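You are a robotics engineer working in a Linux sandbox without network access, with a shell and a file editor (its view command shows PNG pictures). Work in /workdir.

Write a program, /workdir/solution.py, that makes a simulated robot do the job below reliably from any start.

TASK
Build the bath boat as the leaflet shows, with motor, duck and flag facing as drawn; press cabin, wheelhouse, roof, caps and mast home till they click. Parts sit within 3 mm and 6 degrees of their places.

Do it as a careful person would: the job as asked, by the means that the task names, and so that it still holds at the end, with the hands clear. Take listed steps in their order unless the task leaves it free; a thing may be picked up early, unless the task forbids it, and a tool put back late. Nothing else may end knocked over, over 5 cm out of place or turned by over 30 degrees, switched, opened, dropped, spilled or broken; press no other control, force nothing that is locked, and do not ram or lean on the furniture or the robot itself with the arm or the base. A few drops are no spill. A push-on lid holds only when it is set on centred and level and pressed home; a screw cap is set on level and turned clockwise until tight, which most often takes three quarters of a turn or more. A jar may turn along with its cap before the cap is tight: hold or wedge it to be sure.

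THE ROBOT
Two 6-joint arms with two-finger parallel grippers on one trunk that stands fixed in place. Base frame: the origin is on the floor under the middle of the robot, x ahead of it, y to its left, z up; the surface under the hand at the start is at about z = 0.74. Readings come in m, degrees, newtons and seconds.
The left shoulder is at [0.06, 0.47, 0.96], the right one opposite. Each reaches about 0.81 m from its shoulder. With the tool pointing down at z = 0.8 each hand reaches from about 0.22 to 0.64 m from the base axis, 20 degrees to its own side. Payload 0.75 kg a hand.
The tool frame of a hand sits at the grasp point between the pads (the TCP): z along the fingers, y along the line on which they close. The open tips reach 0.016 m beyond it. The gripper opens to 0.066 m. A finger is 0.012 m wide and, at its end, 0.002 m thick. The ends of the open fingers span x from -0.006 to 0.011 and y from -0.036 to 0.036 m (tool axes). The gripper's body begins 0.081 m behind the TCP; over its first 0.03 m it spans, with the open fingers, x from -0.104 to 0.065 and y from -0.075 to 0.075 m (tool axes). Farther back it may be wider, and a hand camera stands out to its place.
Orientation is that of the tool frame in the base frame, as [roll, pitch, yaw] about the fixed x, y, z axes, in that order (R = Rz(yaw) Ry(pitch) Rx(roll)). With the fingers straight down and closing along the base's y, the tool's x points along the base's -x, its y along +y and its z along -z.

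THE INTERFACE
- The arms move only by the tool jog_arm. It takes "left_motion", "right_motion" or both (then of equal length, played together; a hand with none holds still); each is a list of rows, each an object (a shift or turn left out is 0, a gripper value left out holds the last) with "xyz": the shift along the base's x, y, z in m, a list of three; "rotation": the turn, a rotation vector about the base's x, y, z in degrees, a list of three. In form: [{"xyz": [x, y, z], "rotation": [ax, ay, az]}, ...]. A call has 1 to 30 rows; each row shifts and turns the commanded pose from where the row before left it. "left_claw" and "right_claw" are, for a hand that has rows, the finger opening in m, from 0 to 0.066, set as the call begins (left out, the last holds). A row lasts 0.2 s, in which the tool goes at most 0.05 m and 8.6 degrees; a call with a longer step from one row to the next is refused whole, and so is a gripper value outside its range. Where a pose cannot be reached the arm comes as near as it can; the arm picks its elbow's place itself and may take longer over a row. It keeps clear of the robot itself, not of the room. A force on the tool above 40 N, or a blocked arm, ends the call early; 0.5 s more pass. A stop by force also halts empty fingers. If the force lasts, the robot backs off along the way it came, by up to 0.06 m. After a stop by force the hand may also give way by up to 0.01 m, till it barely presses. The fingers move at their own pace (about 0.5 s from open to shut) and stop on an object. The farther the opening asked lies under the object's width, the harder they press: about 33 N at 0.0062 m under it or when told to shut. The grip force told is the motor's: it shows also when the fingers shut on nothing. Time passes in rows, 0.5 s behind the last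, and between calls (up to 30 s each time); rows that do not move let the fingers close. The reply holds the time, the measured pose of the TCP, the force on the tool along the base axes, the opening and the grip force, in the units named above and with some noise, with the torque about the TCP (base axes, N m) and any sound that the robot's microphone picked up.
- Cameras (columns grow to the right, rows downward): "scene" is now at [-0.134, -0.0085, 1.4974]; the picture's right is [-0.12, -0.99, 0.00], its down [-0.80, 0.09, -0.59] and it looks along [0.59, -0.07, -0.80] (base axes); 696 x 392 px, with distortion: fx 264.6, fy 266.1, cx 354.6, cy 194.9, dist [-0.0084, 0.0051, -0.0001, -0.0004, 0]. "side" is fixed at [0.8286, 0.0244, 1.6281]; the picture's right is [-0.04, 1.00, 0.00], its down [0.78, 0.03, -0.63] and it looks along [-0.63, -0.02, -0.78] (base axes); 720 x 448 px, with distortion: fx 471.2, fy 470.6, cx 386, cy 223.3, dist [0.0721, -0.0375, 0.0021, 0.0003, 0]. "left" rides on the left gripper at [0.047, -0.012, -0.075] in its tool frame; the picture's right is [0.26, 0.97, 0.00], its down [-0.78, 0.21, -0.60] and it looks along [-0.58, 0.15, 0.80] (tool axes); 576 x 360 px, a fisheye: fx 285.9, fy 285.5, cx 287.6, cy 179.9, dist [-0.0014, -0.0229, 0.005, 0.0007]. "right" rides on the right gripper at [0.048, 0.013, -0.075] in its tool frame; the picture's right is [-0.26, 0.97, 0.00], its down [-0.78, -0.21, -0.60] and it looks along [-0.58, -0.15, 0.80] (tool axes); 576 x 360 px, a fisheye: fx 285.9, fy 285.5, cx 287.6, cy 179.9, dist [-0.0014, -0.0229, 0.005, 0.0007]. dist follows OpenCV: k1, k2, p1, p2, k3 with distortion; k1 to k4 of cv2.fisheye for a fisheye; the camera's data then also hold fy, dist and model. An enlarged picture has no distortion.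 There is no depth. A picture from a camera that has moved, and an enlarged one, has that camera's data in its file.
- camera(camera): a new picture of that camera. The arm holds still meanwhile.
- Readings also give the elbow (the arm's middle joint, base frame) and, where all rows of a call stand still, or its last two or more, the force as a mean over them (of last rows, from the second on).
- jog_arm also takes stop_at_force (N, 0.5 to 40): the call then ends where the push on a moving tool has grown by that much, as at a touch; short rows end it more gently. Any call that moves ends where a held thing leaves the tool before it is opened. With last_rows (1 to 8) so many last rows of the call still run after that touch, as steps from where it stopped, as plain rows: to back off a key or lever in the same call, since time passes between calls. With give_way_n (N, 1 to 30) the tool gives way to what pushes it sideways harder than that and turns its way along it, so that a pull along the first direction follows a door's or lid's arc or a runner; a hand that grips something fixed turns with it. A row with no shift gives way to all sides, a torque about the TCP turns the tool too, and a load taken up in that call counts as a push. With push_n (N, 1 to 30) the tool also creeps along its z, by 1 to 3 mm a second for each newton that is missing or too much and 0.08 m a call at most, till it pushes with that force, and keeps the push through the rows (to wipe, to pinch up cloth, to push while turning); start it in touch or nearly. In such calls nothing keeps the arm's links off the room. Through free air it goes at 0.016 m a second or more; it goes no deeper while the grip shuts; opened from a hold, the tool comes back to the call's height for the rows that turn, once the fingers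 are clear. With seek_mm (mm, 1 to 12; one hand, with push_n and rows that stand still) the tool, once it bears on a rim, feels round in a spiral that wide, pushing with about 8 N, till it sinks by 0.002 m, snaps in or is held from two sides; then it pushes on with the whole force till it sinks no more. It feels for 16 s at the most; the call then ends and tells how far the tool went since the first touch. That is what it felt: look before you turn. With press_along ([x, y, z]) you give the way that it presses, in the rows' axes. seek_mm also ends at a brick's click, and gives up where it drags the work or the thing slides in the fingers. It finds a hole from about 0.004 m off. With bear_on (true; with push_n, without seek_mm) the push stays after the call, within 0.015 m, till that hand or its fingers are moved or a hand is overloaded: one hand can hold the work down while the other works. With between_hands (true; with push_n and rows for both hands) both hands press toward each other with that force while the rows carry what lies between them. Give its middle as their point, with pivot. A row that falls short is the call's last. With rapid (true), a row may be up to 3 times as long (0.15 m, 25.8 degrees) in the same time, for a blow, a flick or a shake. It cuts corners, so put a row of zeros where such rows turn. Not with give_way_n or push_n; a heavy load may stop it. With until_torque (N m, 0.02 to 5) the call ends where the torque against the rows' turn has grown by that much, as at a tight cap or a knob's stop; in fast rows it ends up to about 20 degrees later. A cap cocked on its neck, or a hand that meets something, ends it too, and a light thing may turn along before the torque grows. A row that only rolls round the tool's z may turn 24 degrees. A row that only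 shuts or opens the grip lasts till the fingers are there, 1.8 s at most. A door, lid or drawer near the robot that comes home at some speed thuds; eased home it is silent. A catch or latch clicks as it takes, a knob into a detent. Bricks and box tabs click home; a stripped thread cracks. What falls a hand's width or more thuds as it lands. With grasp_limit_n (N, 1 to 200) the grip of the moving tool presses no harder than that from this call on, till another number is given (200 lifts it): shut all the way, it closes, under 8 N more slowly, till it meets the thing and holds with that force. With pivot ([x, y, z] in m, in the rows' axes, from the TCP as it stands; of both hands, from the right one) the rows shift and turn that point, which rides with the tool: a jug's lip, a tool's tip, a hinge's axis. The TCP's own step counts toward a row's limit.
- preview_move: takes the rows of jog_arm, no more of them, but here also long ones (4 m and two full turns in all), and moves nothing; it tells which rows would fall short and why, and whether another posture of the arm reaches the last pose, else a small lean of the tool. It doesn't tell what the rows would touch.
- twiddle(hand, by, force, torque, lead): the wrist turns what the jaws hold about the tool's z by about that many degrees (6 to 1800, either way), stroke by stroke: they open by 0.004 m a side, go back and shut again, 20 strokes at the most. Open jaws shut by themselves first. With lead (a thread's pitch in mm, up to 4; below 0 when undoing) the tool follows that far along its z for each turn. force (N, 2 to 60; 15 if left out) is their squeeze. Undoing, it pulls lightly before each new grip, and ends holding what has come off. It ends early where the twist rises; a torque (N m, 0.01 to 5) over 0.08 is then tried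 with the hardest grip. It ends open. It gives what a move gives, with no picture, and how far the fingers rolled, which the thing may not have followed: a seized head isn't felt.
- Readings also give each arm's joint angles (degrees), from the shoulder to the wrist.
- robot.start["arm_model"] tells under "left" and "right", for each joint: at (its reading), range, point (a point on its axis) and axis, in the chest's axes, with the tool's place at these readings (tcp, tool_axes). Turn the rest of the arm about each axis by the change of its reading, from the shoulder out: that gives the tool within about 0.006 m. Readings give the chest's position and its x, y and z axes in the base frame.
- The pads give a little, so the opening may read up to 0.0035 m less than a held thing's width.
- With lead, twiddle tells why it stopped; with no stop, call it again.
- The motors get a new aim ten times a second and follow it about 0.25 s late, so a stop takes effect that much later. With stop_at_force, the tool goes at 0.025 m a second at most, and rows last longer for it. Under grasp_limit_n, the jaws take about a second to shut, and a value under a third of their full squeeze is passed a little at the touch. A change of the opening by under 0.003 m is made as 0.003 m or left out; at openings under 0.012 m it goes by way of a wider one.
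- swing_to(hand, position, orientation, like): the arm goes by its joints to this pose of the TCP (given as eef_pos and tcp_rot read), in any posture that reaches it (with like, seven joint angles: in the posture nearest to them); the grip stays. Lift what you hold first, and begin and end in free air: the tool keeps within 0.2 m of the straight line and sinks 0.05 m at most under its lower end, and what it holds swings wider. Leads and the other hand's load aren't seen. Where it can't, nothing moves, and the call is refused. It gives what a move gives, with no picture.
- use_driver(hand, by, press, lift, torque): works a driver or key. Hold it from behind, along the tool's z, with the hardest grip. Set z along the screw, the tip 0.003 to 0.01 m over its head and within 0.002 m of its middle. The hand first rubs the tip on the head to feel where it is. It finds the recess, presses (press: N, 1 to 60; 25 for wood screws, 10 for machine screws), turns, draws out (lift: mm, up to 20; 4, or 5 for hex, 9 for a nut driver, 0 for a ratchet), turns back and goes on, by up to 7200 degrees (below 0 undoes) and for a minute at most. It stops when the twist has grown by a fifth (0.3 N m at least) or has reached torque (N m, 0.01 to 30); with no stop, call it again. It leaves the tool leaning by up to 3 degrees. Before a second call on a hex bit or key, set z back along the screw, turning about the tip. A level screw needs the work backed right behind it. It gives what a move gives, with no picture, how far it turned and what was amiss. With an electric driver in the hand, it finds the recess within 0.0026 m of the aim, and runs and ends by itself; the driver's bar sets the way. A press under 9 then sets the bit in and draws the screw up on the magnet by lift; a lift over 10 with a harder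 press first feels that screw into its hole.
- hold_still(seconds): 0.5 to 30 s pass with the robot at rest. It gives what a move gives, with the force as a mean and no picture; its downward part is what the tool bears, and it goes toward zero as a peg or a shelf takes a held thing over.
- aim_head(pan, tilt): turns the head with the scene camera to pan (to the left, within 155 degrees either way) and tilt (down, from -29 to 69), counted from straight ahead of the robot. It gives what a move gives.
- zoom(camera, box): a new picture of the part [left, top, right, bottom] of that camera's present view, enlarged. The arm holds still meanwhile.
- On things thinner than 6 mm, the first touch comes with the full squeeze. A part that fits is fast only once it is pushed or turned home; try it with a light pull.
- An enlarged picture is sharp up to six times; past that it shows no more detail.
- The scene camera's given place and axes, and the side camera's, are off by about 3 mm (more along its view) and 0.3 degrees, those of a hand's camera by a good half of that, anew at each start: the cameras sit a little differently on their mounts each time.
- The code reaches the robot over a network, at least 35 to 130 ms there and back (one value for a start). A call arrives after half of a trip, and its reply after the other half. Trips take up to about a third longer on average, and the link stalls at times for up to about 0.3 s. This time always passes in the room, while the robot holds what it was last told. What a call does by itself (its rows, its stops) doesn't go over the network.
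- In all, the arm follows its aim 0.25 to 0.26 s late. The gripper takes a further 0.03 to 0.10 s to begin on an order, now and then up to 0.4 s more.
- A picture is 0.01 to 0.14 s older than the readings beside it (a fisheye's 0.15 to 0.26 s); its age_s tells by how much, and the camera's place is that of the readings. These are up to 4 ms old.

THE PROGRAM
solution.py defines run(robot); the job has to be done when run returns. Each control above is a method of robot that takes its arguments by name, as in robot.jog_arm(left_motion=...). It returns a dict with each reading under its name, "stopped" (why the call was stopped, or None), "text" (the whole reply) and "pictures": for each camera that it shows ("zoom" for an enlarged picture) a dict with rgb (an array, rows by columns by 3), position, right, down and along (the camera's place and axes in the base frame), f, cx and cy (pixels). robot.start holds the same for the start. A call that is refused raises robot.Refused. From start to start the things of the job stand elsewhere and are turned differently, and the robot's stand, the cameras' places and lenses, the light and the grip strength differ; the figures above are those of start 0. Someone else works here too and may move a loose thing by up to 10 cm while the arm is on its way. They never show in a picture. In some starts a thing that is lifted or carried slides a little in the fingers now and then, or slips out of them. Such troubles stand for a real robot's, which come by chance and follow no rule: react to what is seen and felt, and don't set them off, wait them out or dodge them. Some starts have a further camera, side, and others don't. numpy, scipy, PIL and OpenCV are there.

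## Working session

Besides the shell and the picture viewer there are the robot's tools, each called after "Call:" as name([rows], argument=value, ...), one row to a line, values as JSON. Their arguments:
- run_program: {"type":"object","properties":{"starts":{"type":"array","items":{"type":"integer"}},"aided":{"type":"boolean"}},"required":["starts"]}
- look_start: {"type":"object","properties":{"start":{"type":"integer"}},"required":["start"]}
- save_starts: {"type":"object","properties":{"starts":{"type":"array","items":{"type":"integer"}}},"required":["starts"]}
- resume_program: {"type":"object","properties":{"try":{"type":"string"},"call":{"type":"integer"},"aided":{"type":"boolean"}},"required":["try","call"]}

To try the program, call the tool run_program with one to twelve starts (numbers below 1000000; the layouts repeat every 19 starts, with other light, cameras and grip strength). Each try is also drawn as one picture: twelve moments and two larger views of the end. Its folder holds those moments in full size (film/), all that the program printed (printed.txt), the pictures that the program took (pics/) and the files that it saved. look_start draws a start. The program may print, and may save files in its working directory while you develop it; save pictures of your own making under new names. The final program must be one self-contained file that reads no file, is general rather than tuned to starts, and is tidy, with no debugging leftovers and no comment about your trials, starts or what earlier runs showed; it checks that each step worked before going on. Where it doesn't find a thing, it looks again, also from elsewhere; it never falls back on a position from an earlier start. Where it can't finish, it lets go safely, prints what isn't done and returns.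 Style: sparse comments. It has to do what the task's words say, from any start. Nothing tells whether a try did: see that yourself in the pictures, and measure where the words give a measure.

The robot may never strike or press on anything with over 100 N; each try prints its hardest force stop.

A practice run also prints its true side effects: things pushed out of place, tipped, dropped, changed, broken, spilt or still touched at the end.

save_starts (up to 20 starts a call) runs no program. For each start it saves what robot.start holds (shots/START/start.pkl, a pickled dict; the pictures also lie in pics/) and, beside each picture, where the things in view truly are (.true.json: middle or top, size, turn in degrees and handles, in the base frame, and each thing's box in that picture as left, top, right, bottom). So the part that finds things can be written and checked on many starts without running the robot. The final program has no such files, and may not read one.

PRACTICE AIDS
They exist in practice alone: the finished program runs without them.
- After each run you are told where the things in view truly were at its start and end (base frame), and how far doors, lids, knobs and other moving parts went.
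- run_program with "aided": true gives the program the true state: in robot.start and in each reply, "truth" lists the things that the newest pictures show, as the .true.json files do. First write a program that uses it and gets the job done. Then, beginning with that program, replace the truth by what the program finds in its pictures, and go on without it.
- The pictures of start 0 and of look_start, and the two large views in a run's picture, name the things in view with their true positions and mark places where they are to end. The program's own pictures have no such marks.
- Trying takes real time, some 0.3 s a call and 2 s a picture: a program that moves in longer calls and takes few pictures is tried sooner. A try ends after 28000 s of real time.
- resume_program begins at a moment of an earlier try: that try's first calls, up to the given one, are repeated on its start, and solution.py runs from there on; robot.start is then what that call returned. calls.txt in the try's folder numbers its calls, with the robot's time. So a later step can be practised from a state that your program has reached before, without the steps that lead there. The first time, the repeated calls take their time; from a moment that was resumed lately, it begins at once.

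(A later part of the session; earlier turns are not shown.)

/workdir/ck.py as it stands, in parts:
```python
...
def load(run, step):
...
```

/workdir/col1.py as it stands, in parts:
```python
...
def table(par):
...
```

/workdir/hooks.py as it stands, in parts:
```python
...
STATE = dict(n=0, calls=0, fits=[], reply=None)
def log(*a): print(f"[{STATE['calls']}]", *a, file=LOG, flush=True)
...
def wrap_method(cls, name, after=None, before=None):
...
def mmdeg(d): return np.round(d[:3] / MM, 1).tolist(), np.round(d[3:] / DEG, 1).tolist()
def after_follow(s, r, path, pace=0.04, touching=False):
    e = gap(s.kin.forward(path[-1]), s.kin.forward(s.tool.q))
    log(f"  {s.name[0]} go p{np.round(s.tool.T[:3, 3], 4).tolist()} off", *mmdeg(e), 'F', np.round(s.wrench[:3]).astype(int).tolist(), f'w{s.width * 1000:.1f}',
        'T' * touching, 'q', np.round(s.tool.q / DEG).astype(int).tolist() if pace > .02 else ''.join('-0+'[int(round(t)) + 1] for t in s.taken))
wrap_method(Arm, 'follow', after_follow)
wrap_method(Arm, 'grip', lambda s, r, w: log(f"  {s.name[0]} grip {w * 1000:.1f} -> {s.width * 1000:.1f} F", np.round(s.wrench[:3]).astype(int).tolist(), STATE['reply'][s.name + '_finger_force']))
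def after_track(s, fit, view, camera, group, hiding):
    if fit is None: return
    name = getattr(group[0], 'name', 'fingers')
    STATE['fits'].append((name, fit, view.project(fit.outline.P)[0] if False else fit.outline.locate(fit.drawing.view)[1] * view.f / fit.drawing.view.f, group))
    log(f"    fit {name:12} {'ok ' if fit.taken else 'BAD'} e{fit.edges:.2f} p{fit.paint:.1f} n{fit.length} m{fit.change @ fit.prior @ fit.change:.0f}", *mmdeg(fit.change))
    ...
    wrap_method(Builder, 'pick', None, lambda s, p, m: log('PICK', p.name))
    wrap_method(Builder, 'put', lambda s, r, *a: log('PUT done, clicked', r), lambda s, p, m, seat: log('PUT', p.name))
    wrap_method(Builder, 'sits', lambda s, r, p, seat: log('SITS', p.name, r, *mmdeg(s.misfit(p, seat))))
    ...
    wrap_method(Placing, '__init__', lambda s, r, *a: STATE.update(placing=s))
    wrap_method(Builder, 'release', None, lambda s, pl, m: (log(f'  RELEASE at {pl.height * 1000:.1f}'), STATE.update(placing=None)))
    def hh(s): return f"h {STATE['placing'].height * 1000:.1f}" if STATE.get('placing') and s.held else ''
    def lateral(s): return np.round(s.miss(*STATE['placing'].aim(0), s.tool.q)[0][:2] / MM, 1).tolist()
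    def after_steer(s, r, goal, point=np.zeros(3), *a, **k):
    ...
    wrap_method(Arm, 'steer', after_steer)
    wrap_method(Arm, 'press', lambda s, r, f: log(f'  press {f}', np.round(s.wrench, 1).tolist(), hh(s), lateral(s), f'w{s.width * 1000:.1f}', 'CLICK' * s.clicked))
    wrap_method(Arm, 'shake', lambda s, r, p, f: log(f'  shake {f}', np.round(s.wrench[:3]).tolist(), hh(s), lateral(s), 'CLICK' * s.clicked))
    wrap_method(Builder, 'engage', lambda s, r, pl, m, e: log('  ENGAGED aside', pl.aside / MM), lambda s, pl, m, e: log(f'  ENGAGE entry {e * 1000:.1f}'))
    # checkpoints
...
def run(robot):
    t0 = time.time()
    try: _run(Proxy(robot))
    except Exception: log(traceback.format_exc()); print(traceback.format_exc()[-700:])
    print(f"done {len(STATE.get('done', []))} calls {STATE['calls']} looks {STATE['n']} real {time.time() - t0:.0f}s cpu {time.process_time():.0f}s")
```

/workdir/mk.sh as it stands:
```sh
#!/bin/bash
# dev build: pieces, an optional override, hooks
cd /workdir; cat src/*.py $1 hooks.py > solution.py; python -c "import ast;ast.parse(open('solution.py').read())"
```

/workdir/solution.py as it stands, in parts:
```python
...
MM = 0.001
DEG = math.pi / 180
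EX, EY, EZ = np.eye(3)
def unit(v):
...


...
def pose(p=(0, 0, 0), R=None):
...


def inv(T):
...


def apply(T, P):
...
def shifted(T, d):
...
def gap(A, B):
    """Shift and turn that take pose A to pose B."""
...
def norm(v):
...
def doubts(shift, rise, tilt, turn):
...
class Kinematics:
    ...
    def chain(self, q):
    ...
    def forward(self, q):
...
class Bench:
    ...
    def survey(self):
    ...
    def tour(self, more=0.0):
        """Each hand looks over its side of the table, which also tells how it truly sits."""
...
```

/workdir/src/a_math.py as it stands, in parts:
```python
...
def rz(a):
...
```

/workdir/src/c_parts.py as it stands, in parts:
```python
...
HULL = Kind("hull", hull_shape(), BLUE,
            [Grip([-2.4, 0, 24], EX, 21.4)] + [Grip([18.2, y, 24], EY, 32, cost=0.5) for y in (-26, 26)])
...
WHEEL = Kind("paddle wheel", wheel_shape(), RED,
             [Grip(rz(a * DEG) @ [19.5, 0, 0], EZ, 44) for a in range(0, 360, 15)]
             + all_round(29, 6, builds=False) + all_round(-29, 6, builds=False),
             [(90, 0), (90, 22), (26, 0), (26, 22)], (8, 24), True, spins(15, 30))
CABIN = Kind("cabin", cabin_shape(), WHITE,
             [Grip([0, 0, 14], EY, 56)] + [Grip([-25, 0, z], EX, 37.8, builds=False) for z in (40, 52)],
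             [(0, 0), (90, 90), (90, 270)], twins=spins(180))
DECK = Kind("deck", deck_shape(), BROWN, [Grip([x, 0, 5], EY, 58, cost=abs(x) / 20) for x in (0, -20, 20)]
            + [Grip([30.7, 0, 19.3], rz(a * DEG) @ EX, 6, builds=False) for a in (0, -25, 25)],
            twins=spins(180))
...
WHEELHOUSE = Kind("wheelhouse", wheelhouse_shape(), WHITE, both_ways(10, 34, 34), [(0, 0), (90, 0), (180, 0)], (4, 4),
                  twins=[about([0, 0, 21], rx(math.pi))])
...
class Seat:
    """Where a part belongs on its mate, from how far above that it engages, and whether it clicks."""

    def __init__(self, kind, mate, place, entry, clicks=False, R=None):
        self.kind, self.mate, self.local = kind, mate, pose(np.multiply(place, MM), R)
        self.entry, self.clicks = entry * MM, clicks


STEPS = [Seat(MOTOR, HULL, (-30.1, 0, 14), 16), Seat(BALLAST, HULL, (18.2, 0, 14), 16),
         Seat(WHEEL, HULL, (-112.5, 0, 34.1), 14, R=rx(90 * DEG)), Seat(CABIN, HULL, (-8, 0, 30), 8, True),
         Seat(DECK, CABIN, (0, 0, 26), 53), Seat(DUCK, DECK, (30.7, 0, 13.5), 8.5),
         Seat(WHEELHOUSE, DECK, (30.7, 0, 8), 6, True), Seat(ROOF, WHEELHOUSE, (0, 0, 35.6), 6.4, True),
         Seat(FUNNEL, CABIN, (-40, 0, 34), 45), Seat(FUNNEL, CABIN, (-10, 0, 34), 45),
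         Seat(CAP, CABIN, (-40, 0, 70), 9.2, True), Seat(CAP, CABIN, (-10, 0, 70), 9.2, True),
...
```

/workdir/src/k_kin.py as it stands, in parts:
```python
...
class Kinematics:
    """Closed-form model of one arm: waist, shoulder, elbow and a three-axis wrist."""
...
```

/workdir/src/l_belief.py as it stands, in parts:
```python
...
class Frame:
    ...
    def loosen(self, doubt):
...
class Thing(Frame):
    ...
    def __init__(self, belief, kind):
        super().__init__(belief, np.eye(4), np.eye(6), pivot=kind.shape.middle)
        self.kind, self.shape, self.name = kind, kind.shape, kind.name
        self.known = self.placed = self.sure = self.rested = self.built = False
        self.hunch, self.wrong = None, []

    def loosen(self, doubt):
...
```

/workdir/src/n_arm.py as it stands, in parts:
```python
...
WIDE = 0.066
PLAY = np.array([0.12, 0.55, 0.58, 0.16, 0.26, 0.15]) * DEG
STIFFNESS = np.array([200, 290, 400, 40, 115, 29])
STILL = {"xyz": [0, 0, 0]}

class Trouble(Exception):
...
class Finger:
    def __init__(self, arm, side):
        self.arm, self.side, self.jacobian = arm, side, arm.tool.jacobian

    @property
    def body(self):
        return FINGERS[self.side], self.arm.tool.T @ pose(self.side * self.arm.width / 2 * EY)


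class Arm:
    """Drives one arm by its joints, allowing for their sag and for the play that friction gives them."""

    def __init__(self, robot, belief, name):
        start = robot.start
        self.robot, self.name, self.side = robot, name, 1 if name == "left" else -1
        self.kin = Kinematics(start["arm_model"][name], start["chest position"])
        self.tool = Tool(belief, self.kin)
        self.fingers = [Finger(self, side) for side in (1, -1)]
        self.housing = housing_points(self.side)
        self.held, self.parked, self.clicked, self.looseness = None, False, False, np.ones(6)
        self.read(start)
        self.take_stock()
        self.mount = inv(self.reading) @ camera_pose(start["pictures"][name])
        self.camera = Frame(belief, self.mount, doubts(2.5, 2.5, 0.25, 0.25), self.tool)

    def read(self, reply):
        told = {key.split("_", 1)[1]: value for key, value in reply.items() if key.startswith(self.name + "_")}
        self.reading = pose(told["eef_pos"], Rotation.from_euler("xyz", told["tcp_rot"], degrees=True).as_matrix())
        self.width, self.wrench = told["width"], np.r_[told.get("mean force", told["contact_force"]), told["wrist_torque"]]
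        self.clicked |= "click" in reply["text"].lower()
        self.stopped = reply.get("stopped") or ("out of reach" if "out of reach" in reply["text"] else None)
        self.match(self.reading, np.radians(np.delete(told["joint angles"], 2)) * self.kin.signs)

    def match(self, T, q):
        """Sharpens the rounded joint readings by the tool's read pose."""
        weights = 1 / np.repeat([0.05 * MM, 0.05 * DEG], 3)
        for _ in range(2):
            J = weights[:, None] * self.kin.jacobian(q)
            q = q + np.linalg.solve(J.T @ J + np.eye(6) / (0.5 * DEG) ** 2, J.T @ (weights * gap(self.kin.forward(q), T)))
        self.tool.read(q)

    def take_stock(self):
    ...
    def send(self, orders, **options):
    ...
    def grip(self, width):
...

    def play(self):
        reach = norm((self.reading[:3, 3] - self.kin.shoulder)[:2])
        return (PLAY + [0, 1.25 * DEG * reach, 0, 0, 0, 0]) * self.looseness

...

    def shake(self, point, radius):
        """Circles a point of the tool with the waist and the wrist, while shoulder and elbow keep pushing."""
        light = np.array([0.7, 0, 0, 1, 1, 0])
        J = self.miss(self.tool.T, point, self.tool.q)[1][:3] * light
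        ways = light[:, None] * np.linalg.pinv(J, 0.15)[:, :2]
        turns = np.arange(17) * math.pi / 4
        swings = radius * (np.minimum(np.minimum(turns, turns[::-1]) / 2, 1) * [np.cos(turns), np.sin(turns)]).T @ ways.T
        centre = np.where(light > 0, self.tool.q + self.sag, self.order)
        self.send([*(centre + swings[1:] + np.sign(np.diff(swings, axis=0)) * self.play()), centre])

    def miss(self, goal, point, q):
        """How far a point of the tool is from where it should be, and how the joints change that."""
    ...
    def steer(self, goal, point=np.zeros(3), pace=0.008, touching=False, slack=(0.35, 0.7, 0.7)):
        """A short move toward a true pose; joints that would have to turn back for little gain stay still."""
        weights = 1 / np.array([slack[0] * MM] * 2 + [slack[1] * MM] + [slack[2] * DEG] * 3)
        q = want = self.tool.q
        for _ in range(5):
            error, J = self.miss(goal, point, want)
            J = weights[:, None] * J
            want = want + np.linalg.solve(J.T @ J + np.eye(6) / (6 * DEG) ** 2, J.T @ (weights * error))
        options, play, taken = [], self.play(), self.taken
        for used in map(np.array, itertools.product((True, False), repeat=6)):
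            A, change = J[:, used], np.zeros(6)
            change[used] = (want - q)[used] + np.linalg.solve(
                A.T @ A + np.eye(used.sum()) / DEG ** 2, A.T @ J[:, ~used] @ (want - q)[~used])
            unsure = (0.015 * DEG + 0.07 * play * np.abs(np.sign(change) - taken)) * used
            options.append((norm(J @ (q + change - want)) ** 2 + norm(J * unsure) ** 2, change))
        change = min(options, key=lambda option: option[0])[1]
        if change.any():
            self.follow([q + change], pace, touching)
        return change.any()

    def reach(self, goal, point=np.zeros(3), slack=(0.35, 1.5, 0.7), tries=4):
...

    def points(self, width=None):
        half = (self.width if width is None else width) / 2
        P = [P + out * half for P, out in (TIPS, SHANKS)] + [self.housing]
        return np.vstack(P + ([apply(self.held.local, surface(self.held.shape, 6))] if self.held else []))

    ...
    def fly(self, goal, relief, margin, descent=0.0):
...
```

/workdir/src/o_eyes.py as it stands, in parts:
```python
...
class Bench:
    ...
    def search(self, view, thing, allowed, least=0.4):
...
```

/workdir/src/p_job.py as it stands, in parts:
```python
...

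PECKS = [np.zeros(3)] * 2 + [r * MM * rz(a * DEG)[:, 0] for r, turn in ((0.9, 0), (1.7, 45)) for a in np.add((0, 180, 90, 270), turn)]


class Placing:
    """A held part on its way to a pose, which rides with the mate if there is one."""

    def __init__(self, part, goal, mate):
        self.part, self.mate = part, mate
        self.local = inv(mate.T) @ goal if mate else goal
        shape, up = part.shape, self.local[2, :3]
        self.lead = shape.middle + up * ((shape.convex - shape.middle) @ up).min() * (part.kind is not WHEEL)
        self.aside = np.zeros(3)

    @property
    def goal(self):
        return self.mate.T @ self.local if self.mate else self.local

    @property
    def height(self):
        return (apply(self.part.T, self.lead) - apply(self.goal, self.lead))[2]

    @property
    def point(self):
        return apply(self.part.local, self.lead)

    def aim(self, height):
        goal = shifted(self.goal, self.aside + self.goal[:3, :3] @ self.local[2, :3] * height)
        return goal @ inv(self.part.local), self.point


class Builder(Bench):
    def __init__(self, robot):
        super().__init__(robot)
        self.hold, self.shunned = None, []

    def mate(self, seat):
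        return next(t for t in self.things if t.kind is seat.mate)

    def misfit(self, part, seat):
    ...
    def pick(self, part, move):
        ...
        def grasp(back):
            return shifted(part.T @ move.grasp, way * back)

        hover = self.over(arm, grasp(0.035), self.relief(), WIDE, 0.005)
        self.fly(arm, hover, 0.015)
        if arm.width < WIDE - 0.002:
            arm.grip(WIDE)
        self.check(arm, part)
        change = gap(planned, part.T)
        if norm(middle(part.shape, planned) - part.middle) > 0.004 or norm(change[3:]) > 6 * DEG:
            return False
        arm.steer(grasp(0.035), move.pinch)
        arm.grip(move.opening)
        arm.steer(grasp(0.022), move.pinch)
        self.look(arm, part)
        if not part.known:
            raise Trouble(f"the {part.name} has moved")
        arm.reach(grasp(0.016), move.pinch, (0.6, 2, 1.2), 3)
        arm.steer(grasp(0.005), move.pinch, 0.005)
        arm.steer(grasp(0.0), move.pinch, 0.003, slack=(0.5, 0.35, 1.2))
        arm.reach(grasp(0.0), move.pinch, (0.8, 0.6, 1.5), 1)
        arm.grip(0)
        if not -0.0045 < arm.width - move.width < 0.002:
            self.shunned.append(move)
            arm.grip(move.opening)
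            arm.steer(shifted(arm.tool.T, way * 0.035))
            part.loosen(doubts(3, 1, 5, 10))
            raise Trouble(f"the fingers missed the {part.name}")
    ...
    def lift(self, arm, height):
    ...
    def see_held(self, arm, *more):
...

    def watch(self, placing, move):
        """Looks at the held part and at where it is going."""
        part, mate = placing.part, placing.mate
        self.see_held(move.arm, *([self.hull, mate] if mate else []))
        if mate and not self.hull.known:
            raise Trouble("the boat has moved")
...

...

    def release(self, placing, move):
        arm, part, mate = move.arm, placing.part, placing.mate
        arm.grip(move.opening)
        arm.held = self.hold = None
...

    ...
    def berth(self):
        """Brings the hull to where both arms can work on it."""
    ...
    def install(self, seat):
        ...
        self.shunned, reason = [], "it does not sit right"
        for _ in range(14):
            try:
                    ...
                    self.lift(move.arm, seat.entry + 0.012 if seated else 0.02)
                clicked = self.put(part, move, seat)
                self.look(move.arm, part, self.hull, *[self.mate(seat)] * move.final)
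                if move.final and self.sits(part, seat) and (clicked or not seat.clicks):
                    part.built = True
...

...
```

```bash
cd /workdir; python - <<'EOF'
def sub(path, old, new):
    s=open(path).read(); assert s.count(old)==1,(path,old,s.count(old)); open(path,'w').write(s.replace(old,new))
p='src/n_arm.py'
sub(p,'"click" in reply["text"].lower()','any(sound in reply["text"] for sound in ("snap", "click"))')
sub(p,'PLAY = np.array([0.12, 0.55, 0.58, 0.16, 0.26, 0.15]) * DEG\nSTIFFNESS = np.array([200, 290, 400, 40, 115, 29])\n',
 'PLAY = np.array([0.11, 0.9, 0.45, 0.12, 0.22, 0.13]) * DEG\nSTIFFNESS = np.array([120, 240, 240, 80, 80, 30])\n')
sub(p,'self.held, self.parked, self.clicked, self.looseness = None, False, False, np.ones(6)','self.held, self.parked, self.clicked = None, False, False')
sub(p,'''self.width, self.wrench = told["width"], np.r_[told.get("mean force", told["contact_force"]), told["wrist_torque"]]''','''self.width, self.force = told["width"], np.array(told.get("mean force", told["contact_force"]))''')
s=open(p).read()
a=s.index('    def play(self):'); b=s.index('    def shake(self')
s=s[:a]+'''    @property
    def taken(self):
        """How much of each joint's play is taken up, from -1 to 1."""
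        return np.clip((self.order - self.tool.q - self.sag) / PLAY, -1, 1)

    def follow(self, path, pace=0.04, touching=False):
        """Moves through these joint readings, and learns from where it ends unless it may be touching something."""
        path = np.array([self.tool.q, *path])
        poses = [self.kin.forward(q) for q in path]
        steps = np.array([gap(a, b) for a, b in zip(poses, poses[1:])])
        lengths = np.maximum(np.linalg.norm(steps[:, :3], axis=1) / pace,
                             np.linalg.norm(steps[:, 3:], axis=1) / (8 * DEG)) + 1e-9
        rows = np.arange(int(lengths.sum() + 2.6))
        speeds = np.minimum(np.minimum(rows, rows[::-1]) + 0.5, 2.0)
        marks = np.cumsum(speeds) / speeds.sum() * lengths.sum()
        track = np.column_stack([np.interp(marks, np.r_[0, np.cumsum(lengths)], column) for column in path.T])
        taken, orders = self.taken, []
        for last, q in zip([path[0], *track], track):
            before, taken = taken, np.where(np.abs(q - last) > 1e-8, np.sign(q - last), taken)
            if not orders and np.abs(taken - before).max() > 0.5:
                orders.append(last + self.sag + taken * PLAY)
            orders.append(q + self.sag + taken * PLAY)
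        self.parked = False
        self.send(orders)
        if not touching:
            driven, over = np.ptp(path, axis=0) > 0, self.tool.q - path[-1]
            trust = np.where(driven, 0.85, 0.5 * (over * taken > 0.2 * DEG))
            self.sag = self.sag + trust * (self.order - self.tool.q - self.sag - np.sign(taken) * PLAY)

    def press(self, force):
        """Shifts the command so that the motors bear straight down with so many newtons."""
        T, axes, points = self.kin.chain(self.tool.q)
        torque = np.cross(axes, T[:3, 3] - points)[:, 2] * (self.force[2] - force)
        torque += 0.5 * np.cross(axes, points[4] - points)[:, :2] @ self.force[:2]
        self.send([self.order + share * torque / STIFFNESS for share in (0.4, 0.75, 1)])

'''+s[b:]
s=s.replace('np.sign(np.diff(swings, axis=0)) * self.play())','np.sign(np.diff(swings, axis=0)) * PLAY)')
s=s.replace('''        options, play, taken = [], self.play(), self.taken
''','''        options, taken = [], self.taken
''')
s=s.replace('0.07 * play * np.abs','0.15 * PLAY * np.abs')
s=s.replace('''    def points(self, width=None):''','''    def outward(self, T):
        return unit((T[:3, 3] - self.kin.shoulder) * [1, 1, 0])

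    def points(self, width=None):''')
open(p,'w').write(s)

p='src/p_job.py'
s=open(p).read()
a=s.index('class Placing:'); b=s.index('class Builder(')
s=s[:a]+'''class Placing:
    """A held part on its way to a pose, which rides with the mate if there is one."""

    def __init__(self, part, move, mate, clear):
        self.part, self.move, self.arm, self.mate, self.clear = part, move, move.arm, mate, clear
        self.local = inv(mate.T) @ move.goal if mate else move.goal
        shape, up = part.shape, self.local[2, :3]
        self.lead = shape.middle + up * ((shape.convex - shape.middle) @ up).min() * (part.kind is not WHEEL)
        self.aside = np.zeros(3)

    @property
    def goal(self):
        return self.mate.T @ self.local if self.mate else self.local

    @property
    def offset(self):
        return apply(self.part.T, self.lead) - apply(self.goal, self.lead)

    @property
    def height(self):
        return self.offset[2]

    @property
    def point(self):
        return apply(self.part.local, self.lead)

    def aim(self, height):
        """The way down slants inward while there is room, so that shoulder and elbow never have to turn back."""
        slant = SLANT * np.clip(height - self.clear - 0.002, 0, 0.03) * self.arm.outward(self.goal)
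        return shifted(self.goal, self.aside + slant + height * EZ) @ inv(self.part.local), self.point


'''+s[b:]
s=s.replace('PECKS = [','SLANT = 0.2\nPECKS = [')
a=s.index('    def watch(self'); b=s.index('    def release(self')
s=s[:a]+'''    def watch(self, placing):
        """Looks at the held part and at where it is going."""
        part, move, mate = placing.part, placing.move, placing.mate
        self.see_held(move.arm, *([self.hull, mate] if mate else []))
        if mate and not self.hull.known:
            raise Trouble("the boat has moved")
        slid = gap(move.grasp, inv(part.local))
        if norm(apply(part.local @ move.grasp, move.pinch) - move.pinch) > 0.004 or norm(slid[3:]) > 10 * DEG:
            raise Trouble(f"the {part.name} has slid in the fingers")
        if norm(placing.goal[:3, 3] - move.goal[:3, 3]) > 0.012:
            raise Trouble("the boat has shifted")

    def put(self, part, move, seat):
        """Sets the held part down at the move's goal, on the boat or on the table."""
        arm = move.arm
        on_boat = seat and norm((self.mate(seat).T @ seat.local)[:3, 3] - move.goal[:3, 3]) < 0.04
        entry, clicks = (seat.entry, seat.clicks and move.final) if on_boat else (0.0, False)
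        placing = Placing(part, move, self.mate(seat) if on_boat else None, seat.clear if on_boat else 0.0)
        self.fly(arm, placing.aim(entry + 0.03)[0], 0.015)
        self.watch(placing)
        for stages in ((0.021, 0.014), (0.009, 0.005)) if on_boat else ((0.02, 0.012),):
            for above in stages:
                arm.steer(*placing.aim(entry + above))
            self.watch(placing)
        arm.clicked = False
        if on_boat:
            self.engage(placing, entry)
        self.lower(placing)
        if on_boat and (placing.height > 0.0018 or clicks):
            self.push_home(placing, clicks)
        if placing.height > 0.003 and not arm.clicked:
            self.shunned.append(move)
            self.lift(arm, entry + 0.015)
            self.hull.loosen(doubts(2, 0, 0, 1))
            raise Trouble(f"the {part.name} does not go in")
        self.release(placing)
        part.snapped = arm.clicked

    def engage(self, placing, entry):
        """Dips the part into its seat; where it lands on the rim, it shakes it, then tries again a little aside."""
        arm = placing.arm

        def engaged():
            return placing.height < entry - 0.0028 or arm.clicked

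        for placing.aside in PECKS:
            arm.steer(*placing.aim(entry + 0.0025))
            arm.reach(*placing.aim(entry + 0.0015), tries=3)
            arm.steer(*placing.aim(entry - 0.0045), 0.0025, True)
            for radius in (0.0015, 0.003):
                if not engaged():
                    self.sink(placing, entry - 0.005)
                if not engaged():
                    arm.shake(placing.point, radius)
            if engaged():
                return
            arm.steer(*placing.aim(entry + 0.012), 0.004)
            arm.steer(*placing.aim(entry + 0.006))
            self.hull.loosen(doubts(0.7, 0, 0, 0.4))
            self.watch(placing)
        self.shunned.append(placing.move)
        self.lift(arm, 0.015)
        raise Trouble(f"the {placing.part.name} does not find its seat")

    def sink(self, placing, height):
        """Goes straight down from wherever the seat has guided the part."""
        aside, placing.aside = placing.aside, placing.offset * [1, 1, 0]
        placing.arm.steer(*placing.aim(height), 0.004, True, (0.5, 0.4, 0.8))
        placing.aside = aside

    def lower(self, placing):
        arm, stalls = placing.arm, 0
        while placing.height > 0.0008 and not arm.clicked and stalls < (3 if placing.height > 0.003 and placing.mate else 1):
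            before = placing.height
            self.sink(placing, before - 0.012 if before > 0.016 else 0.003 * (before > 0.006))
            if before - placing.height < 0.001:
                stalls += 1
                if placing.height > 0.003 and placing.mate:
                    arm.shake(placing.point, 0.002)

    def push_home(self, placing, clicks):
        """Pushes harder step by step until the part has clicked or, if it has no click, is down."""
        arm = placing.arm
        for force in (10, 16, 21, 26, 30, 33, 35, 35) if clicks else (8, 12, 16, 20, 24):
            if arm.clicked or (placing.height < 0.001 and not clicks):
                break
            arm.press(force)
        arm.press(3)

'''+s[b:]
s=s.replace('''    def release(self, placing, move):
        arm, part, mate = move.arm, placing.part, placing.mate
''','''    def release(self, placing):
        arm, part, move, mate = placing.arm, placing.part, placing.move, placing.mate
''')
s=s.replace('clicked = self.put(part, move, seat)','self.put(part, move, seat)').replace('(clicked or not seat.clicks)','(part.snapped or not seat.clicks)')
s=s.replace('''            return shifted(part.T @ move.grasp, way * back)
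''','''            return shifted(part.T @ move.grasp, way * back + 0.5 * SLANT * back * arm.outward(part.T))
''')
s=s.replace('''        arm.steer(grasp(0.035), move.pinch)
        arm.grip(move.opening)
''','''        arm.steer(grasp(0.032), move.pinch)
        arm.grip(move.opening)
''')
s=s.replace('''        arm.reach(grasp(0.016), move.pinch, (0.6, 2, 1.2), 3)
        arm.steer(grasp(0.005), move.pinch, 0.005)
''','''        arm.reach(grasp(0.014), move.pinch, (0.6, 2, 1.2), 3)
        arm.steer(grasp(0.005), move.pinch, 0.005)
''')
open(p,'w').write(s)
sub('src/l_belief.py','self.known = self.placed = self.sure = self.rested = self.built = False','self.known = self.placed = self.sure = self.rested = self.built = self.snapped = False')
sub('src/c_parts.py','''    """Where a part belongs on its mate, from how far above that it engages, and whether it clicks."""

    def __init__(self, kind, mate, place, entry, clicks=False, R=None):
        self.kind, self.mate, self.local = kind, mate, pose(np.multiply(place, MM), R)
        self.entry, self.clicks = entry * MM, clicks
''','''    """Where a part belongs on its mate, and whether it clicks.

    entry: from how far above that it engages. clear: from how far above it has room to the sides."""

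    def __init__(self, kind, mate, place, entry, clicks=False, R=None, clear=0):
        self.kind, self.mate, self.local = kind, mate, pose(np.multiply(place, MM), R)
        self.entry, self.clear, self.clicks = entry * MM, max(entry, clear) * MM, clicks
''')
sub('src/c_parts.py','Seat(WHEELHOUSE, DECK, (30.7, 0, 8), 6, True)','Seat(WHEELHOUSE, DECK, (30.7, 0, 8), 6, True, clear=24)')
sub('src/c_parts.py','Seat(CABIN, HULL, (-8, 0, 30), 8, True)','Seat(CABIN, HULL, (-8, 0, 30), 7.5, True, clear=16)')

p='hooks.py'
s=open(p).read()
s=s.replace('s.wrench[:3]','s.force').replace('np.round(s.wrench, 1)','np.round(s.force, 1)')
s=s.replace("lambda s, pl, m: (log(f'  RELEASE","lambda s, pl: (log(f'  RELEASE").replace("lambda s, r, pl, m, e:","lambda s, r, pl, e:").replace("lambda s, pl, m, e:","lambda s, pl, e:")
s=s.replace("np.round(s.miss(*STATE['placing'].aim(0), s.tool.q)[0][:2] / MM, 1).tolist()","mmdeg(np.r_[STATE['placing'].offset, s.miss(*STATE['placing'].aim(0), s.tool.q)[0][3:]])")
s=s.replace("wrap_method(Arm, 'follow', after_follow)","""wrap_method(Arm, 'follow', after_follow)
SENDS = []
def before_send(s, orders, **k): STATE['pre'] = (s.order, s.tool.q, s.sag, time.process_time())
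def after_send(s, r, orders, **k): SENDS.append(dict(arm=s.name, call=STATE['calls'], pre=STATE['pre'], orders=np.array(orders), q=s.tool.q, force=s.force, t=STATE['reply']['time_s'], held=s.held and s.held.name, opts=k, want=STATE.pop('want', None)))
wrap_method(Arm, 'send', after_send, before_send)
wrap_method(Arm, 'follow', None, lambda s, path, pace=0.04, touching=False: STATE.update(want=(path[-1], touching, pace)))""")
s=s.replace("""    print(f"done {len""","""    pickle.dump(SENDS, open('sends.pkl', 'wb'))
    print(f"done {len""")
s=s.replace("lambda s, r, *a: log('PUT done, clicked', r)","lambda s, r, p, *a: log('PUT done, snapped', p.snapped)")
open(p,'w').write(s)
EOF
cat > exp/all.py <<'EOF'
def build(self):
    self.survey(); self.tour(); self.caution = 0; self.berth()
    for seat in STEPS:
        try: self.install(seat)
        except Trouble as t:
            print("FAILED", t)
            if self.hold or seat.kind in (CABIN, DECK): raise
Builder.build=build
EOF
sed -i 's/for _ in range(14):/for _ in range(8):/' src/p_job.py; ./mk.sh exp/all.py; grep -n "looseness\|\.play()\|wrench" solution.py
```

```text
(no output)
```

Call:
run_program(starts=[0,3,7,12], aided=true)

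```text
start 0: the program ran to its end; ended at 1070 s after 595 calls; force stops 1, the hardest at 40 N; side effects: pb duck is still touched; picture: runs/017_start0/film.png
truly, at the start (base frame, m): toy boat hull middle [0.431, -0.016, 0.763], turned 97.0 degrees; ballast weight middle [0.375, 0.171, 0.763], turned -109.0 degrees; clockwork motor middle [0.302, 0.204, 0.764], turned -26.0 degrees; paddle wheel middle [0.444, 0.457, 0.772], turned 146.0 degrees; upper deck middle [0.228, 0.321, 0.759], turned -91.0 degrees; duck captain middle [0.43, 0.297, 0.761], turned 144.0 degrees; boat funnel middle [0.369, -0.294, 0.766], turned -28.0 degrees; boat funnel middle [0.406, -0.494, 0.751], turned 168.0 degrees; toy life ring middle [0.248, -0.459, 0.753], turned 162.0 degrees; boat cabin middle [0.311, 0.308, 0.776], turned -81.0 degrees; wheelhouse middle [0.428, 0.199, 0.765], turned -44.0 degrees; wheelhouse roof middle [0.273, -0.228, 0.755], turned 166.0 degrees; funnel cap middle [0.417, -0.202, 0.751], turned -83.0 degrees; funnel cap middle [0.464, -0.303, 0.754], turned 78.0 degrees; flag mast middle [0.361, -0.385, 0.754], turned 106.0 degrees; boat parts board middle [0.322, 0.273, 0.747], turned -91.0 degrees
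truly, at the end (base frame, m): toy boat hull middle [0.283, -0.012, 0.763], turned -87.0 degrees; ballast weight middle [0.285, -0.03, 0.769], turned -103.0 degrees; clockwork motor middle [0.281, 0.017, 0.77], turned -87.0 degrees; paddle wheel middle [0.276, 0.099, 0.774], turned 93.0 degrees; upper deck middle [0.284, -0.004, 0.807], turned -87.0 degrees; duck captain middle [0.291, -0.047, 0.959], turned -33.0 degrees; boat funnel middle [0.369, -0.294, 0.766], turned -28.0 degrees; boat funnel middle [0.406, -0.494, 0.751], turned 168.0 degrees; toy life ring middle [0.248, -0.459, 0.753], turned 162.0 degrees; boat cabin middle [0.283, -0.004, 0.81], turned -87.0 degrees; wheelhouse middle [0.428, 0.199, 0.765], turned -40.0 degrees; wheelhouse roof middle [0.273, -0.228, 0.755], turned 166.0 degrees; funnel cap middle [0.417, -0.202, 0.751], turned -83.0 degrees; funnel cap middle [0.464, -0.303, 0.754], turned 78.0 degrees; flag mast middle [0.361, -0.385, 0.754], turned 106.0 degrees; boat trim board middle [0.33, -0.335, 0.752], turned -90.0 degrees
FAILED the duck is not in place: no way to take the duck to its place
The boat is not finished: the duck is not in place: no way to take the duck to its place
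self.relief() if self.boards else Relief([(STAND, np.eye(4)), (UNSEEN, np.eye(4))]), self.caution)
    ~~~~~~~^^^^^^^^^^^^^^^^^^^^^^^^^^^^^^^^^^^^^^^^^^^^^^^^^^^^^^^^^^^^^^^^^^^^^^^^^^^^^^^^^^^^^^^^^^^^^^^^^^^^^^^^^
  File "solution.py", line 1593, in fly
    self.follow(leg[1:])
    ~~~~~~~~~~~^^^^^^^^^
  File "solution.py", line 2288, in new
    r = old(self, *a, **k)
  File "solution.py", line 2288, in new
    r = old(self, *a, **k)
  File "solution.py", line 1497, in follow
    self.send(orders)
    ~~~~~~~~~^^^^^^^^
  File "solution.py", line 2288, in new
    r = old(self, *a, **k)
  File "solution.py", line 1469, in send
    raise Trouble(self.stopped)
<run_path>.Trouble: out of reach

done 5 calls 595 looks 86 real 1099s cpu 71s

start 3: the program ran to its end; ended at 1479 s after 874 calls; force stops 0; side effects: pb ring is still touched; picture: runs/017_start3/film.png
truly, at the start (base frame, m): toy boat hull middle [0.471, 0.05, 0.763], turned -104.0 degrees; ballast weight middle [0.394, 0.329, 0.763], turned -93.0 degrees; clockwork motor middle [0.461, 0.479, 0.756], turned -90.0 degrees; paddle wheel middle [0.478, 0.307, 0.775], turned -129.0 degrees; upper deck middle [0.285, 0.37, 0.759], turned -90.0 degrees; duck captain middle [0.398, 0.267, 0.761], turned -80.0 degrees; boat funnel middle [0.397, -0.345, 0.766], turned -21.0 degrees; boat funnel middle [0.409, -0.151, 0.758], turned 2.0 degrees; toy life ring middle [0.365, -0.395, 0.753], turned -68.0 degrees; boat cabin middle [0.376, 0.443, 0.776], turned -89.0 degrees; wheelhouse middle [0.32, 0.195, 0.764], turned -90.0 degrees; wheelhouse roof middle [0.481, -0.214, 0.755], turned 126.0 degrees; funnel cap middle [0.321, -0.206, 0.754], turned -12.0 degrees; funnel cap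 middle [0.436, -0.417, 0.754], turned -89.0 degrees; flag mast middle [0.511, -0.33, 0.76], turned 103.0 degrees; boat trim board middle [0.372, -0.293, 0.752], turned -91.0 degrees
truly, at the end (base frame, m): toy boat hull middle [0.29, -0.004, 0.763], turned -90.0 degrees; ballast weight middle [0.29, -0.023, 0.769], turned 124.0 degrees; clockwork motor middle [0.29, 0.025, 0.77], turned -91.0 degrees; paddle wheel middle [0.291, 0.107, 0.774], turned 90.0 degrees; upper deck middle [0.29, 0.004, 0.807], turned -91.0 degrees; duck captain middle [0.289, -0.031, 0.824], turned -100.0 degrees; boat funnel middle [0.291, 0.013, 0.822], turned 156.0 degrees; boat funnel middle [0.29, 0.043, 0.822], turned 15.0 degrees; toy life ring middle [0.249, -0.458, 1.072], turned -89.0 degrees; boat cabin middle [0.29, 0.003, 0.81], turned -90.0 degrees; wheelhouse middle [0.289, -0.03, 0.825], turned 89.0 degrees; wheelhouse roof middle [0.289, -0.03, 0.848], turned 88.0 degrees; funnel cap middle [0.291, 0.043, 0.847], turned -57.0 degrees; funnel cap middle [0.29, 0.013, 0.847], turned -77.0 degrees; flag mast middle [0.511, -0.33, 0.76], turned 103.0 degrees; boat parts board middle [0.38, 0.325, 0.747], turned -90.0 degrees
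FAILED the duck is not in place: the duck is not where it was
FAILED the life ring is not in place: no way to take the life ring to its place
The boat is not finished: the life ring is not in place: no way to take the life ring to its place
done 11 calls 874 looks 141 real 1683s cpu 136s

start 7: the program ran to its end; ended at 2707 s after 1638 calls; force stops 0; side effects: none; picture: runs/017_start7/film.png
truly, at the start (base frame, m): toy boat hull middle [0.373, 0.024, 0.763], turned -85.0 degrees; ballast weight middle [0.413, 0.235, 0.763], turned 163.0 degrees; clockwork motor middle [0.259, 0.169, 0.752], turned 165.0 degrees; paddle wheel middle [0.417, 0.379, 0.775], turned 19.0 degrees; upper deck middle [0.217, 0.372, 0.759], turned -94.0 degrees; duck captain middle [0.27, 0.243, 0.761], turned -67.0 degrees; boat funnel middle [0.366, -0.202, 0.766], turned 39.0 degrees; boat funnel middle [0.432, -0.234, 0.766], turned -59.0 degrees; toy life ring middle [0.271, -0.18, 0.753], turned 178.0 degrees; boat cabin middle [0.307, 0.366, 0.787], turned -94.0 degrees; wheelhouse middle [0.321, 0.221, 0.765], turned -106.0 degrees; wheelhouse roof middle [0.335, -0.331, 0.755], turned -122.0 degrees; funnel cap middle [0.423, -0.358, 0.754], turned 18.0 degrees; funnel cap middle [0.411, -0.304, 0.754], turned 172.0 degrees; flag mast middle [0.29, -0.401, 0.746], turned -80.0 degrees; boat parts board middle [0.309, 0.321, 0.747], turned -94.0 degrees
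truly, at the end (base frame, m): toy boat hull middle [0.295, 0.009, 0.763], turned -60.0 degrees; ballast weight middle [0.304, -0.007, 0.769], turned 145.0 degrees; clockwork motor middle [0.281, 0.035, 0.77], turned -60.0 degrees; paddle wheel middle [0.24, 0.106, 0.774], turned -60.0 degrees; upper deck middle [0.292, 0.016, 0.807], turned -58.0 degrees; duck captain middle [0.311, -0.014, 0.824], turned -59.0 degrees; boat funnel middle [0.272, 0.05, 0.822], turned -109.0 degrees; boat funnel middle [0.287, 0.024, 0.822], turned 30.0 degrees; toy life ring middle [0.34, -0.069, 0.775], turned -29.0 degrees; boat cabin middle [0.291, 0.015, 0.81], turned -60.0 degrees; wheelhouse middle [0.31, -0.013, 0.825], turned -58.0 degrees; wheelhouse roof middle [0.31, -0.013, 0.848], turned -59.0 degrees; funnel cap middle [0.271, 0.05, 0.847], turned 21.0 degrees; funnel cap middle [0.411, -0.304, 0.754], turned 172.0 degrees; flag mast middle [0.339, -0.06, 0.817], turned -86.0 degrees; boat parts board middle [0.309, 0.321, 0.747], turned -94.0 degrees
FAILED the cap is not in place: no way to take the cap to its place
FAILED the mast is not in place: the mast is not where it was
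done 12 calls 1638 looks 282 real 2622s cpu 154s

start 12: the program ran to its end; ended at 1594 s after 1014 calls; force stops 0; side effects: pb mast is still touched; picture: runs/017_start12/film.png
truly, at the start (base frame, m): toy boat hull middle [0.466, 0.024, 0.763], turned 101.0 degrees; ballast weight middle [0.321, 0.279, 0.763], turned -6.0 degrees; clockwork motor middle [0.462, 0.199, 0.76], turned 90.0 degrees; paddle wheel middle [0.443, 0.409, 0.775], turned -91.0 degrees; upper deck middle [0.272, 0.386, 0.759], turned -91.0 degrees; duck captain middle [0.282, 0.286, 0.761], turned -121.0 degrees; boat funnel middle [0.5, -0.295, 0.766], turned -31.0 degrees; boat funnel middle [0.413, -0.358, 0.766], turned -86.0 degrees; toy life ring middle [0.285, -0.301, 0.753], turned -92.0 degrees; boat cabin middle [0.362, 0.384, 0.787], turned -91.0 degrees; wheelhouse middle [0.305, 0.203, 0.762], turned -102.0 degrees; wheelhouse roof middle [0.362, -0.282, 0.755], turned -70.0 degrees; funnel cap middle [0.282, -0.217, 0.754], turned -72.0 degrees; funnel cap middle [0.346, -0.404, 0.754], turned 176.0 degrees; flag mast middle [0.471, -0.165, 0.751], turned -146.0 degrees; boat parts board middle [0.366, 0.339, 0.747], turned -91.0 degrees
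truly, at the end (base frame, m): toy boat hull middle [0.287, -0.011, 0.763], turned -74.0 degrees; ballast weight middle [0.292, -0.029, 0.769], turned -109.0 degrees; clockwork motor middle [0.28, 0.018, 0.77], turned -74.0 degrees; paddle wheel middle [0.26, 0.098, 0.774], turned 106.0 degrees; upper deck middle [0.285, -0.004, 0.807], turned -74.0 degrees; duck captain middle [0.295, -0.038, 0.823], turned -75.0 degrees; boat funnel middle [0.275, 0.035, 0.822], turned 160.0 degrees; boat funnel middle [0.282, 0.006, 0.822], turned 76.0 degrees; toy life ring middle [0.285, -0.301, 0.753], turned -92.0 degrees; boat cabin middle [0.285, -0.003, 0.809], turned -75.0 degrees; wheelhouse middle [0.294, -0.037, 0.825], turned -74.0 degrees; wheelhouse roof middle [0.294, -0.037, 0.848], turned 16.0 degrees; funnel cap middle [0.282, -0.217, 0.754], turned -72.0 degrees; funnel cap middle [0.274, 0.035, 0.847], turned -28.0 degrees; flag mast middle [0.239, -0.451, 1.081], turned -68.0 degrees; boat parts board middle [0.366, 0.339, 0.747], turned -91.0 degrees
FAILED the cap is not in place: no way to take the cap to its place
FAILED the life ring is not in place: no way to take the life ring to its place
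FAILED the mast is not in place: the hull is not in sight
The boat is not finished: the mast is not in place: the hull is not in sight
done 11 calls 1014 looks 149 real 1757s cpu 175s
```

```bash
cd /workdir; cat > sm.py <<'EOF'
import sys,re
for run in sys.argv[1:]:
    print('==',run); steps=[['start',0,[]]]; last=0
    for l in open(f'runs/{run}/log.txt'):
        m=re.match(r'\[(\d+)\] +(.*)',l)
        if not m: steps[-1][2].append(l.strip()[:80]); continue
        n,t=int(m[1]),m[2]; last=n; ev=steps[-1][2]
        if t.startswith('STEP'): steps.append([' '.join(t.split()[1:-2]),n,[]])
        elif t.startswith('TROUBLE'):
            x='!'+re.sub(r'the |is not in place.*','',t[8:])[:34]
            if not(ev and ev[-1].endswith(x)): ev.append(f'{n}{x}')
        elif t.startswith('PLAN'):
            q=re.search(r'(left|right) final (\w+) cost (\S+) lean (\S+)',t); ev.append(f"{'F' if q[2]=='True' else 'S'}{q[1][0]}{q[3]}({q[4]})")
        elif t.startswith('shake'): ev.append('~')
        elif t.startswith('ENGAGED') and re.search('[1-9]',t): ev.append('peck')
        elif t.startswith('press') and 'CLICK' in t and not t.startswith('press 3 '): ev.append('snap@'+t.split()[1])
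        elif t.startswith('TEXT') and 'snap' not in t: ev.append(f'{n}[{t[5:60]}]')
        elif t.startswith('SITS') and 'False' in t: ev.append('nosit'+t[t.index('['):].replace(' ',''))
    for (a,n,ev),m in zip(steps,[s[1] for s in steps[1:]]+[last]): print(f'{a} @{n}+{m-n}:',' '.join(ev).replace('~ ','~')[:420])
EOF
python sm.py 017_start0 017_start3 017_start7 017_start12
```

```text
== 017_start0
start @0+100: 84!hull does not go in
0 motor @100+47: Fl0.8(0->0) ~~
1 ballast @147+40: Fl0.8(1->0)
2 paddle wheel @187+65: Sl4.6(42->20) Fl0.3(4->0)
3 cabin @252+246: Sl5.8(30->60) Fl0.0(0->0) ~~~~~336!cabin does not go in Fl1.5(1->1) ~~~~~~peck ~~~393!cabin does not go in Sl2.6(2->1) Fl0.1(0->0) ~~~~~~~469[stopped in row 5 (left hand): the force on the tool pas] 469!stopped in row 5 (left hand): forc 470[None ['stops so far: 1, the hardest at 40 N']] 471[None ['stops so far: 1, the hardest at 40 N']] 472[None ['stops so far: 1, the hardest at 40 N']] Fl0.1(0->0) 473[None ['stops 
4 deck @498+75: Sl4.2(10->10) 499[None ['stops so far: 1, the hardest at 40 N']] 500[None ['stops so far: 1, the hardest at 40 N']] 501[None ['stops so far: 1, the hardest at 40 N']] 503[None ['stops so far: 1, the hardest at 40 N']] 504[None ['stops so far: 1, the hardest at 40 N']] 505[None ['stops so far: 1, the hardest at 40 N']] 507[None ['stops so far: 1, the hardest at 40 N']] 508[None ['stops so far: 1, the hardest at 40 N']
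5 duck @573+22: Fl0.9(0->0) 574[None ['stops so far: 1, the hardest at 40 N']] 575[None ['stops so far: 1, the hardest at 40 N']] 576[None ['stops so far: 1, the hardest at 40 N']] 578[None ['stops so far: 1, the hardest at 40 N']] 579[None ['stops so far: 1, the hardest at 40 N']] 580[None ['stops so far: 1, the hardest at 40 N']] 582[None ['stops so far: 1, the hardest at 40 N']] 583[None ['stops so far: 1, the hardest at 40 N']] 
== 017_start3
start @0+111: 79!hull has slid in fingers 95!hull does not go in
0 motor @111+70: Sl5.8(50->40) Sl5.9(50->40) Fl0.8(0->0)
1 ballast @181+41: Fl0.8(1->0)
2 paddle wheel @222+43: Fl0.3(0->0) Fl0.3(0->0)
3 cabin @265+107: Sl7.1(0->0) Sl4.6(40->50) Fl0.0(0->0) snap@26
4 deck @372+42: Fl1.4(0->0)
5 duck @414+130: Fl0.8(0->0) Fl0.8(0->0) ~~nosit[-1.5,0.8,3.3][0.6,-1.4,61.8] Fl1.1(1->1) 524!duck is not where it was Fl1.1(1->1) 528!duck is not where it was Fl1.1(1->1) 532!duck is not where it was Fl1.1(1->1) 536!duck is not where it was Fl1.1(1->1) 540!duck is not where it was Fl1.1(1->1) 544!duck is not where it was 544!duck 
6 wheelhouse @544+61: Fl6.0(60->20) ~~~~~snap@21
7 roof @605+42: Fr1.8(3->0) snap@21
8 funnel @647+43: Fr0.6(10->10) ~
9 funnel @690+50: Fr0.3(0->1) ~~
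10 cap @740+42: Fr1.0(1->0) ~snap@21
11 cap @782+46: Fr0.8(0->0) ~snap@16
12 life ring @828+46: Fr2.6(0->1) ~~~872!life ring does not go in 872!no way to take life ring to its pl 872!life ring 
== 017_start7
start @0+84: 
0 motor @84+107: Sl8.7(0->0) Sl5.4(40->50) Fl0.8(0->0)
1 ballast @191+61: Fl0.8(1->0) ~~~~
2 paddle wheel @252+37: Fl0.3(7->0)
3 cabin @289+94: Fl0.1(0->0) ~~Fl0.0(0->0) 358!cabin has slid in fingers Fl0.0(0->0) snap@21
4 deck @383+84: Sl4.2(10->10) Sl4.2(10->10) Fl1.1(0->0) ~~~
5 duck @467+60: Fl0.9(0->1) 471!duck is not where it was Fl1.1(0->1) Fl1.0(0->1) ~
6 wheelhouse @527+88: Sl7.4(40->50) Fl2.3(0->1) ~~snap@21
7 roof @615+51: Fr2.6(10->10) ~~snap@16
8 funnel @666+52: Fr0.4(0->0) ~
9 funnel @718+51: Fr0.3(0->1) ~~~~
10 cap @769+39: Fr1.0(0->0) snap@21
11 cap @808+348: Sl13.1(17->17) 864!cap is not where it was 914!hull is not in sight 1156!no way to take cap to its place 1156!cap 
12 life ring @1156+149: 1208!life ring is not in sight Fr1.1(0->0) ~~~
13 mast @1305+333: Sr8.7(11->10) Sr5.3(41->50) Fr0.0(1->0) 1379!mast is not where it was 1429!hull is not in sight Fr0.0(1->0) 1482!mast is not where it was 1533!hull is not in sight Fr0.0(1->0) 1636!mast is not where it was 1636!mast 
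== 017_start12
start @0+103: 88!hull does not go in
0 motor @103+42: Fl1.1(21->0) ~~
1 ballast @145+63: Fl0.8(0->0) ~
2 paddle wheel @208+93: Fl0.3(4->0) 231!boat has moved Sl2.8(1->1) Fl0.3(3->0)
3 cabin @301+44: Fl0.1(0->0) ~~snap@21
4 deck @345+47: Fl1.7(0->0) ~~~
5 duck @392+38: Fl1.0(0->0)
6 wheelhouse @430+74: Sl9.2(54->40) Fl2.3(0->0) ~~snap@21
7 roof @504+42: Fr2.7(10->11) snap@26
8 funnel @546+44: Fr0.5(1->0) Fr0.5(0->0) ~
9 funnel @590+51: Fr0.3(0->0) ~~~~~
10 cap @641+41: Fr0.9(0->0) snap@21
11 cap @682+73: Fl2.5(20->20) 701!cap is not where it was 755!no way to take cap to its place 755!cap 
12 life ring @755+0: 755!no way to take life ring to its pl 755!life ring 
13 mast @755+259: Sr5.7(40->51) 772!boat has moved 805!hull is not in sight Sr4.1(2->49) 879!boat has moved 912!hull is not in sight 1012!mast 
```

```bash
cd /workdir; cat > ctl.py <<'EOF'
from ck import *
st=pickle.load(open('shots/0/start.pkl','rb'))
kins={h:Kinematics(st['arm_model'][h],st['chest position']) for h in('left','right')}
rows=[]
for run in sys.argv[1:]:
    for s in pickle.load(open(f'runs/{run}/sends.pkl','rb')):
        if not s['want'] or s['want'][1] or s['want'][2]>0.02: continue
        order,q0,sag,_=s['pre']; want=s['want'][0]; k=kins[s['arm']]
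        tk=np.clip((order-q0-sag)/PLAY,-1,1); d=want-q0
        e=gap(k.forward(want),k.forward(s['q'])); R=rz(-q0[0])
        rows.append(np.r_[d/DEG,tk,(s['q']-want)/DEG,R@e[:3]/MM])
A=np.array(rows); d,tk,e,c=A[:,:6],A[:,6:12],A[:,12:18],A[:,18:]
print(len(A),'cart rms rad,tan,z',np.sqrt((c**2).mean(0)),'mean',c.mean(0),'p95',np.percentile(np.abs(c),95,axis=0))
for j in range(6):
    s=np.sign(d[:,j]); out=[]
    for nm,m in (('still',s==0),('cont+',(s>0)&(tk[:,j]>.5)),('cont-',(s<0)&(tk[:,j]<-.5)),('mid',(s!=0)&(np.abs(tk[:,j])<=.5)),('rev+',(s>0)&(tk[:,j]<-.5)),('rev-',(s<0)&(tk[:,j]>.5))):
        x=e[m,j]*(s[m] if nm!='still' else np.sign(tk[m,j])); out.append(f'{nm} {m.sum()} {x.mean():+.2f}±{x.std():.2f}')
    print(j,' | '.join(out))
m=(tk[:,1]*d[:,1]>=0)&(tk[:,2]*d[:,2]>=0)
print('no reversal',m.sum(),np.sqrt((c[m]**2).mean(0)),'else',np.sqrt((c[~m]**2).mean(0)))
EOF
python ctl.py 017_start0 017_start3 017_start7 017_start12
```

```text
1145 cart rms rad,tan,z [1.34 0.63 2.07] mean [-0.27 -0.03 -0.56] p95 [2.77 1.29 4.49]
0 still 778 +0.02±0.06 | cont+ 166 -0.03±0.11 | cont- 131 -0.02±0.10 | mid 49 -0.07±0.11 | rev+ 9 -0.03±0.16 | rev- 12 -0.04±0.16
1 still 353 +0.05±0.13 | cont+ 564 -0.04±0.19 | cont- 83 -0.08±0.19 | mid 16 -0.61±0.50 | rev+ 0 +nan±nan | rev- 129 -0.52±0.35
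2 still 719 +0.09±0.26 | cont+ 199 +0.05±0.31 | cont- 123 -0.10±0.56 | mid 66 -0.06±0.37 | rev+ 17 +0.21±0.50 | rev- 21 +0.04±0.36
3 still 331 +0.04±0.13 | cont+ 265 -0.01±0.21 | cont- 230 -0.02±0.18 | mid 140 +0.02±0.17 | rev+ 82 -0.02±0.18 | rev- 97 +0.01±0.26
4 still 105 +0.09±0.23 | cont+ 211 +0.12±0.40 | cont- 486 +0.04±0.28 | mid 142 +0.02±0.30 | rev+ 132 +0.08±0.29 | rev- 69 +0.06±0.34
5 still 281 +0.03±0.18 | cont+ 281 -0.03±0.23 | cont- 266 -0.03±0.25 | mid 127 +0.02±0.22 | rev+ 90 +0.01±0.33 | rev- 100 -0.01±0.24
no reversal 945 [1.32 0.64 1.52] else [1.41 0.53 3.69]/workdir/ctl.py:17: RuntimeWarning: Mean of empty slice.
  x=e[m,j]*(s[m] if nm!='still' else np.sign(tk[m,j])); out.append(f'{nm} {m.sum()} {x.mean():+.2f}±{x.std():.2f}')
numpy/_core/_methods.py:144: RuntimeWarning: invalid value encountered in scalar divide
  ret = ret.dtype.type(ret / rcount)
numpy/_core/_methods.py:222: RuntimeWarning: Degrees of freedom <= 0 for slice
  ret = _var(a, axis=axis, dtype=dtype, out=out, ddof=ddof,
numpy/_core/_methods.py:180: RuntimeWarning: invalid value encountered in divide
  arrmean = um.true_divide(arrmean, div, out=arrmean,
numpy/_core/_methods.py:214: RuntimeWarning: invalid value encountered in scalar divide
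  ret = ret.dtype.type(ret / rcount)
```

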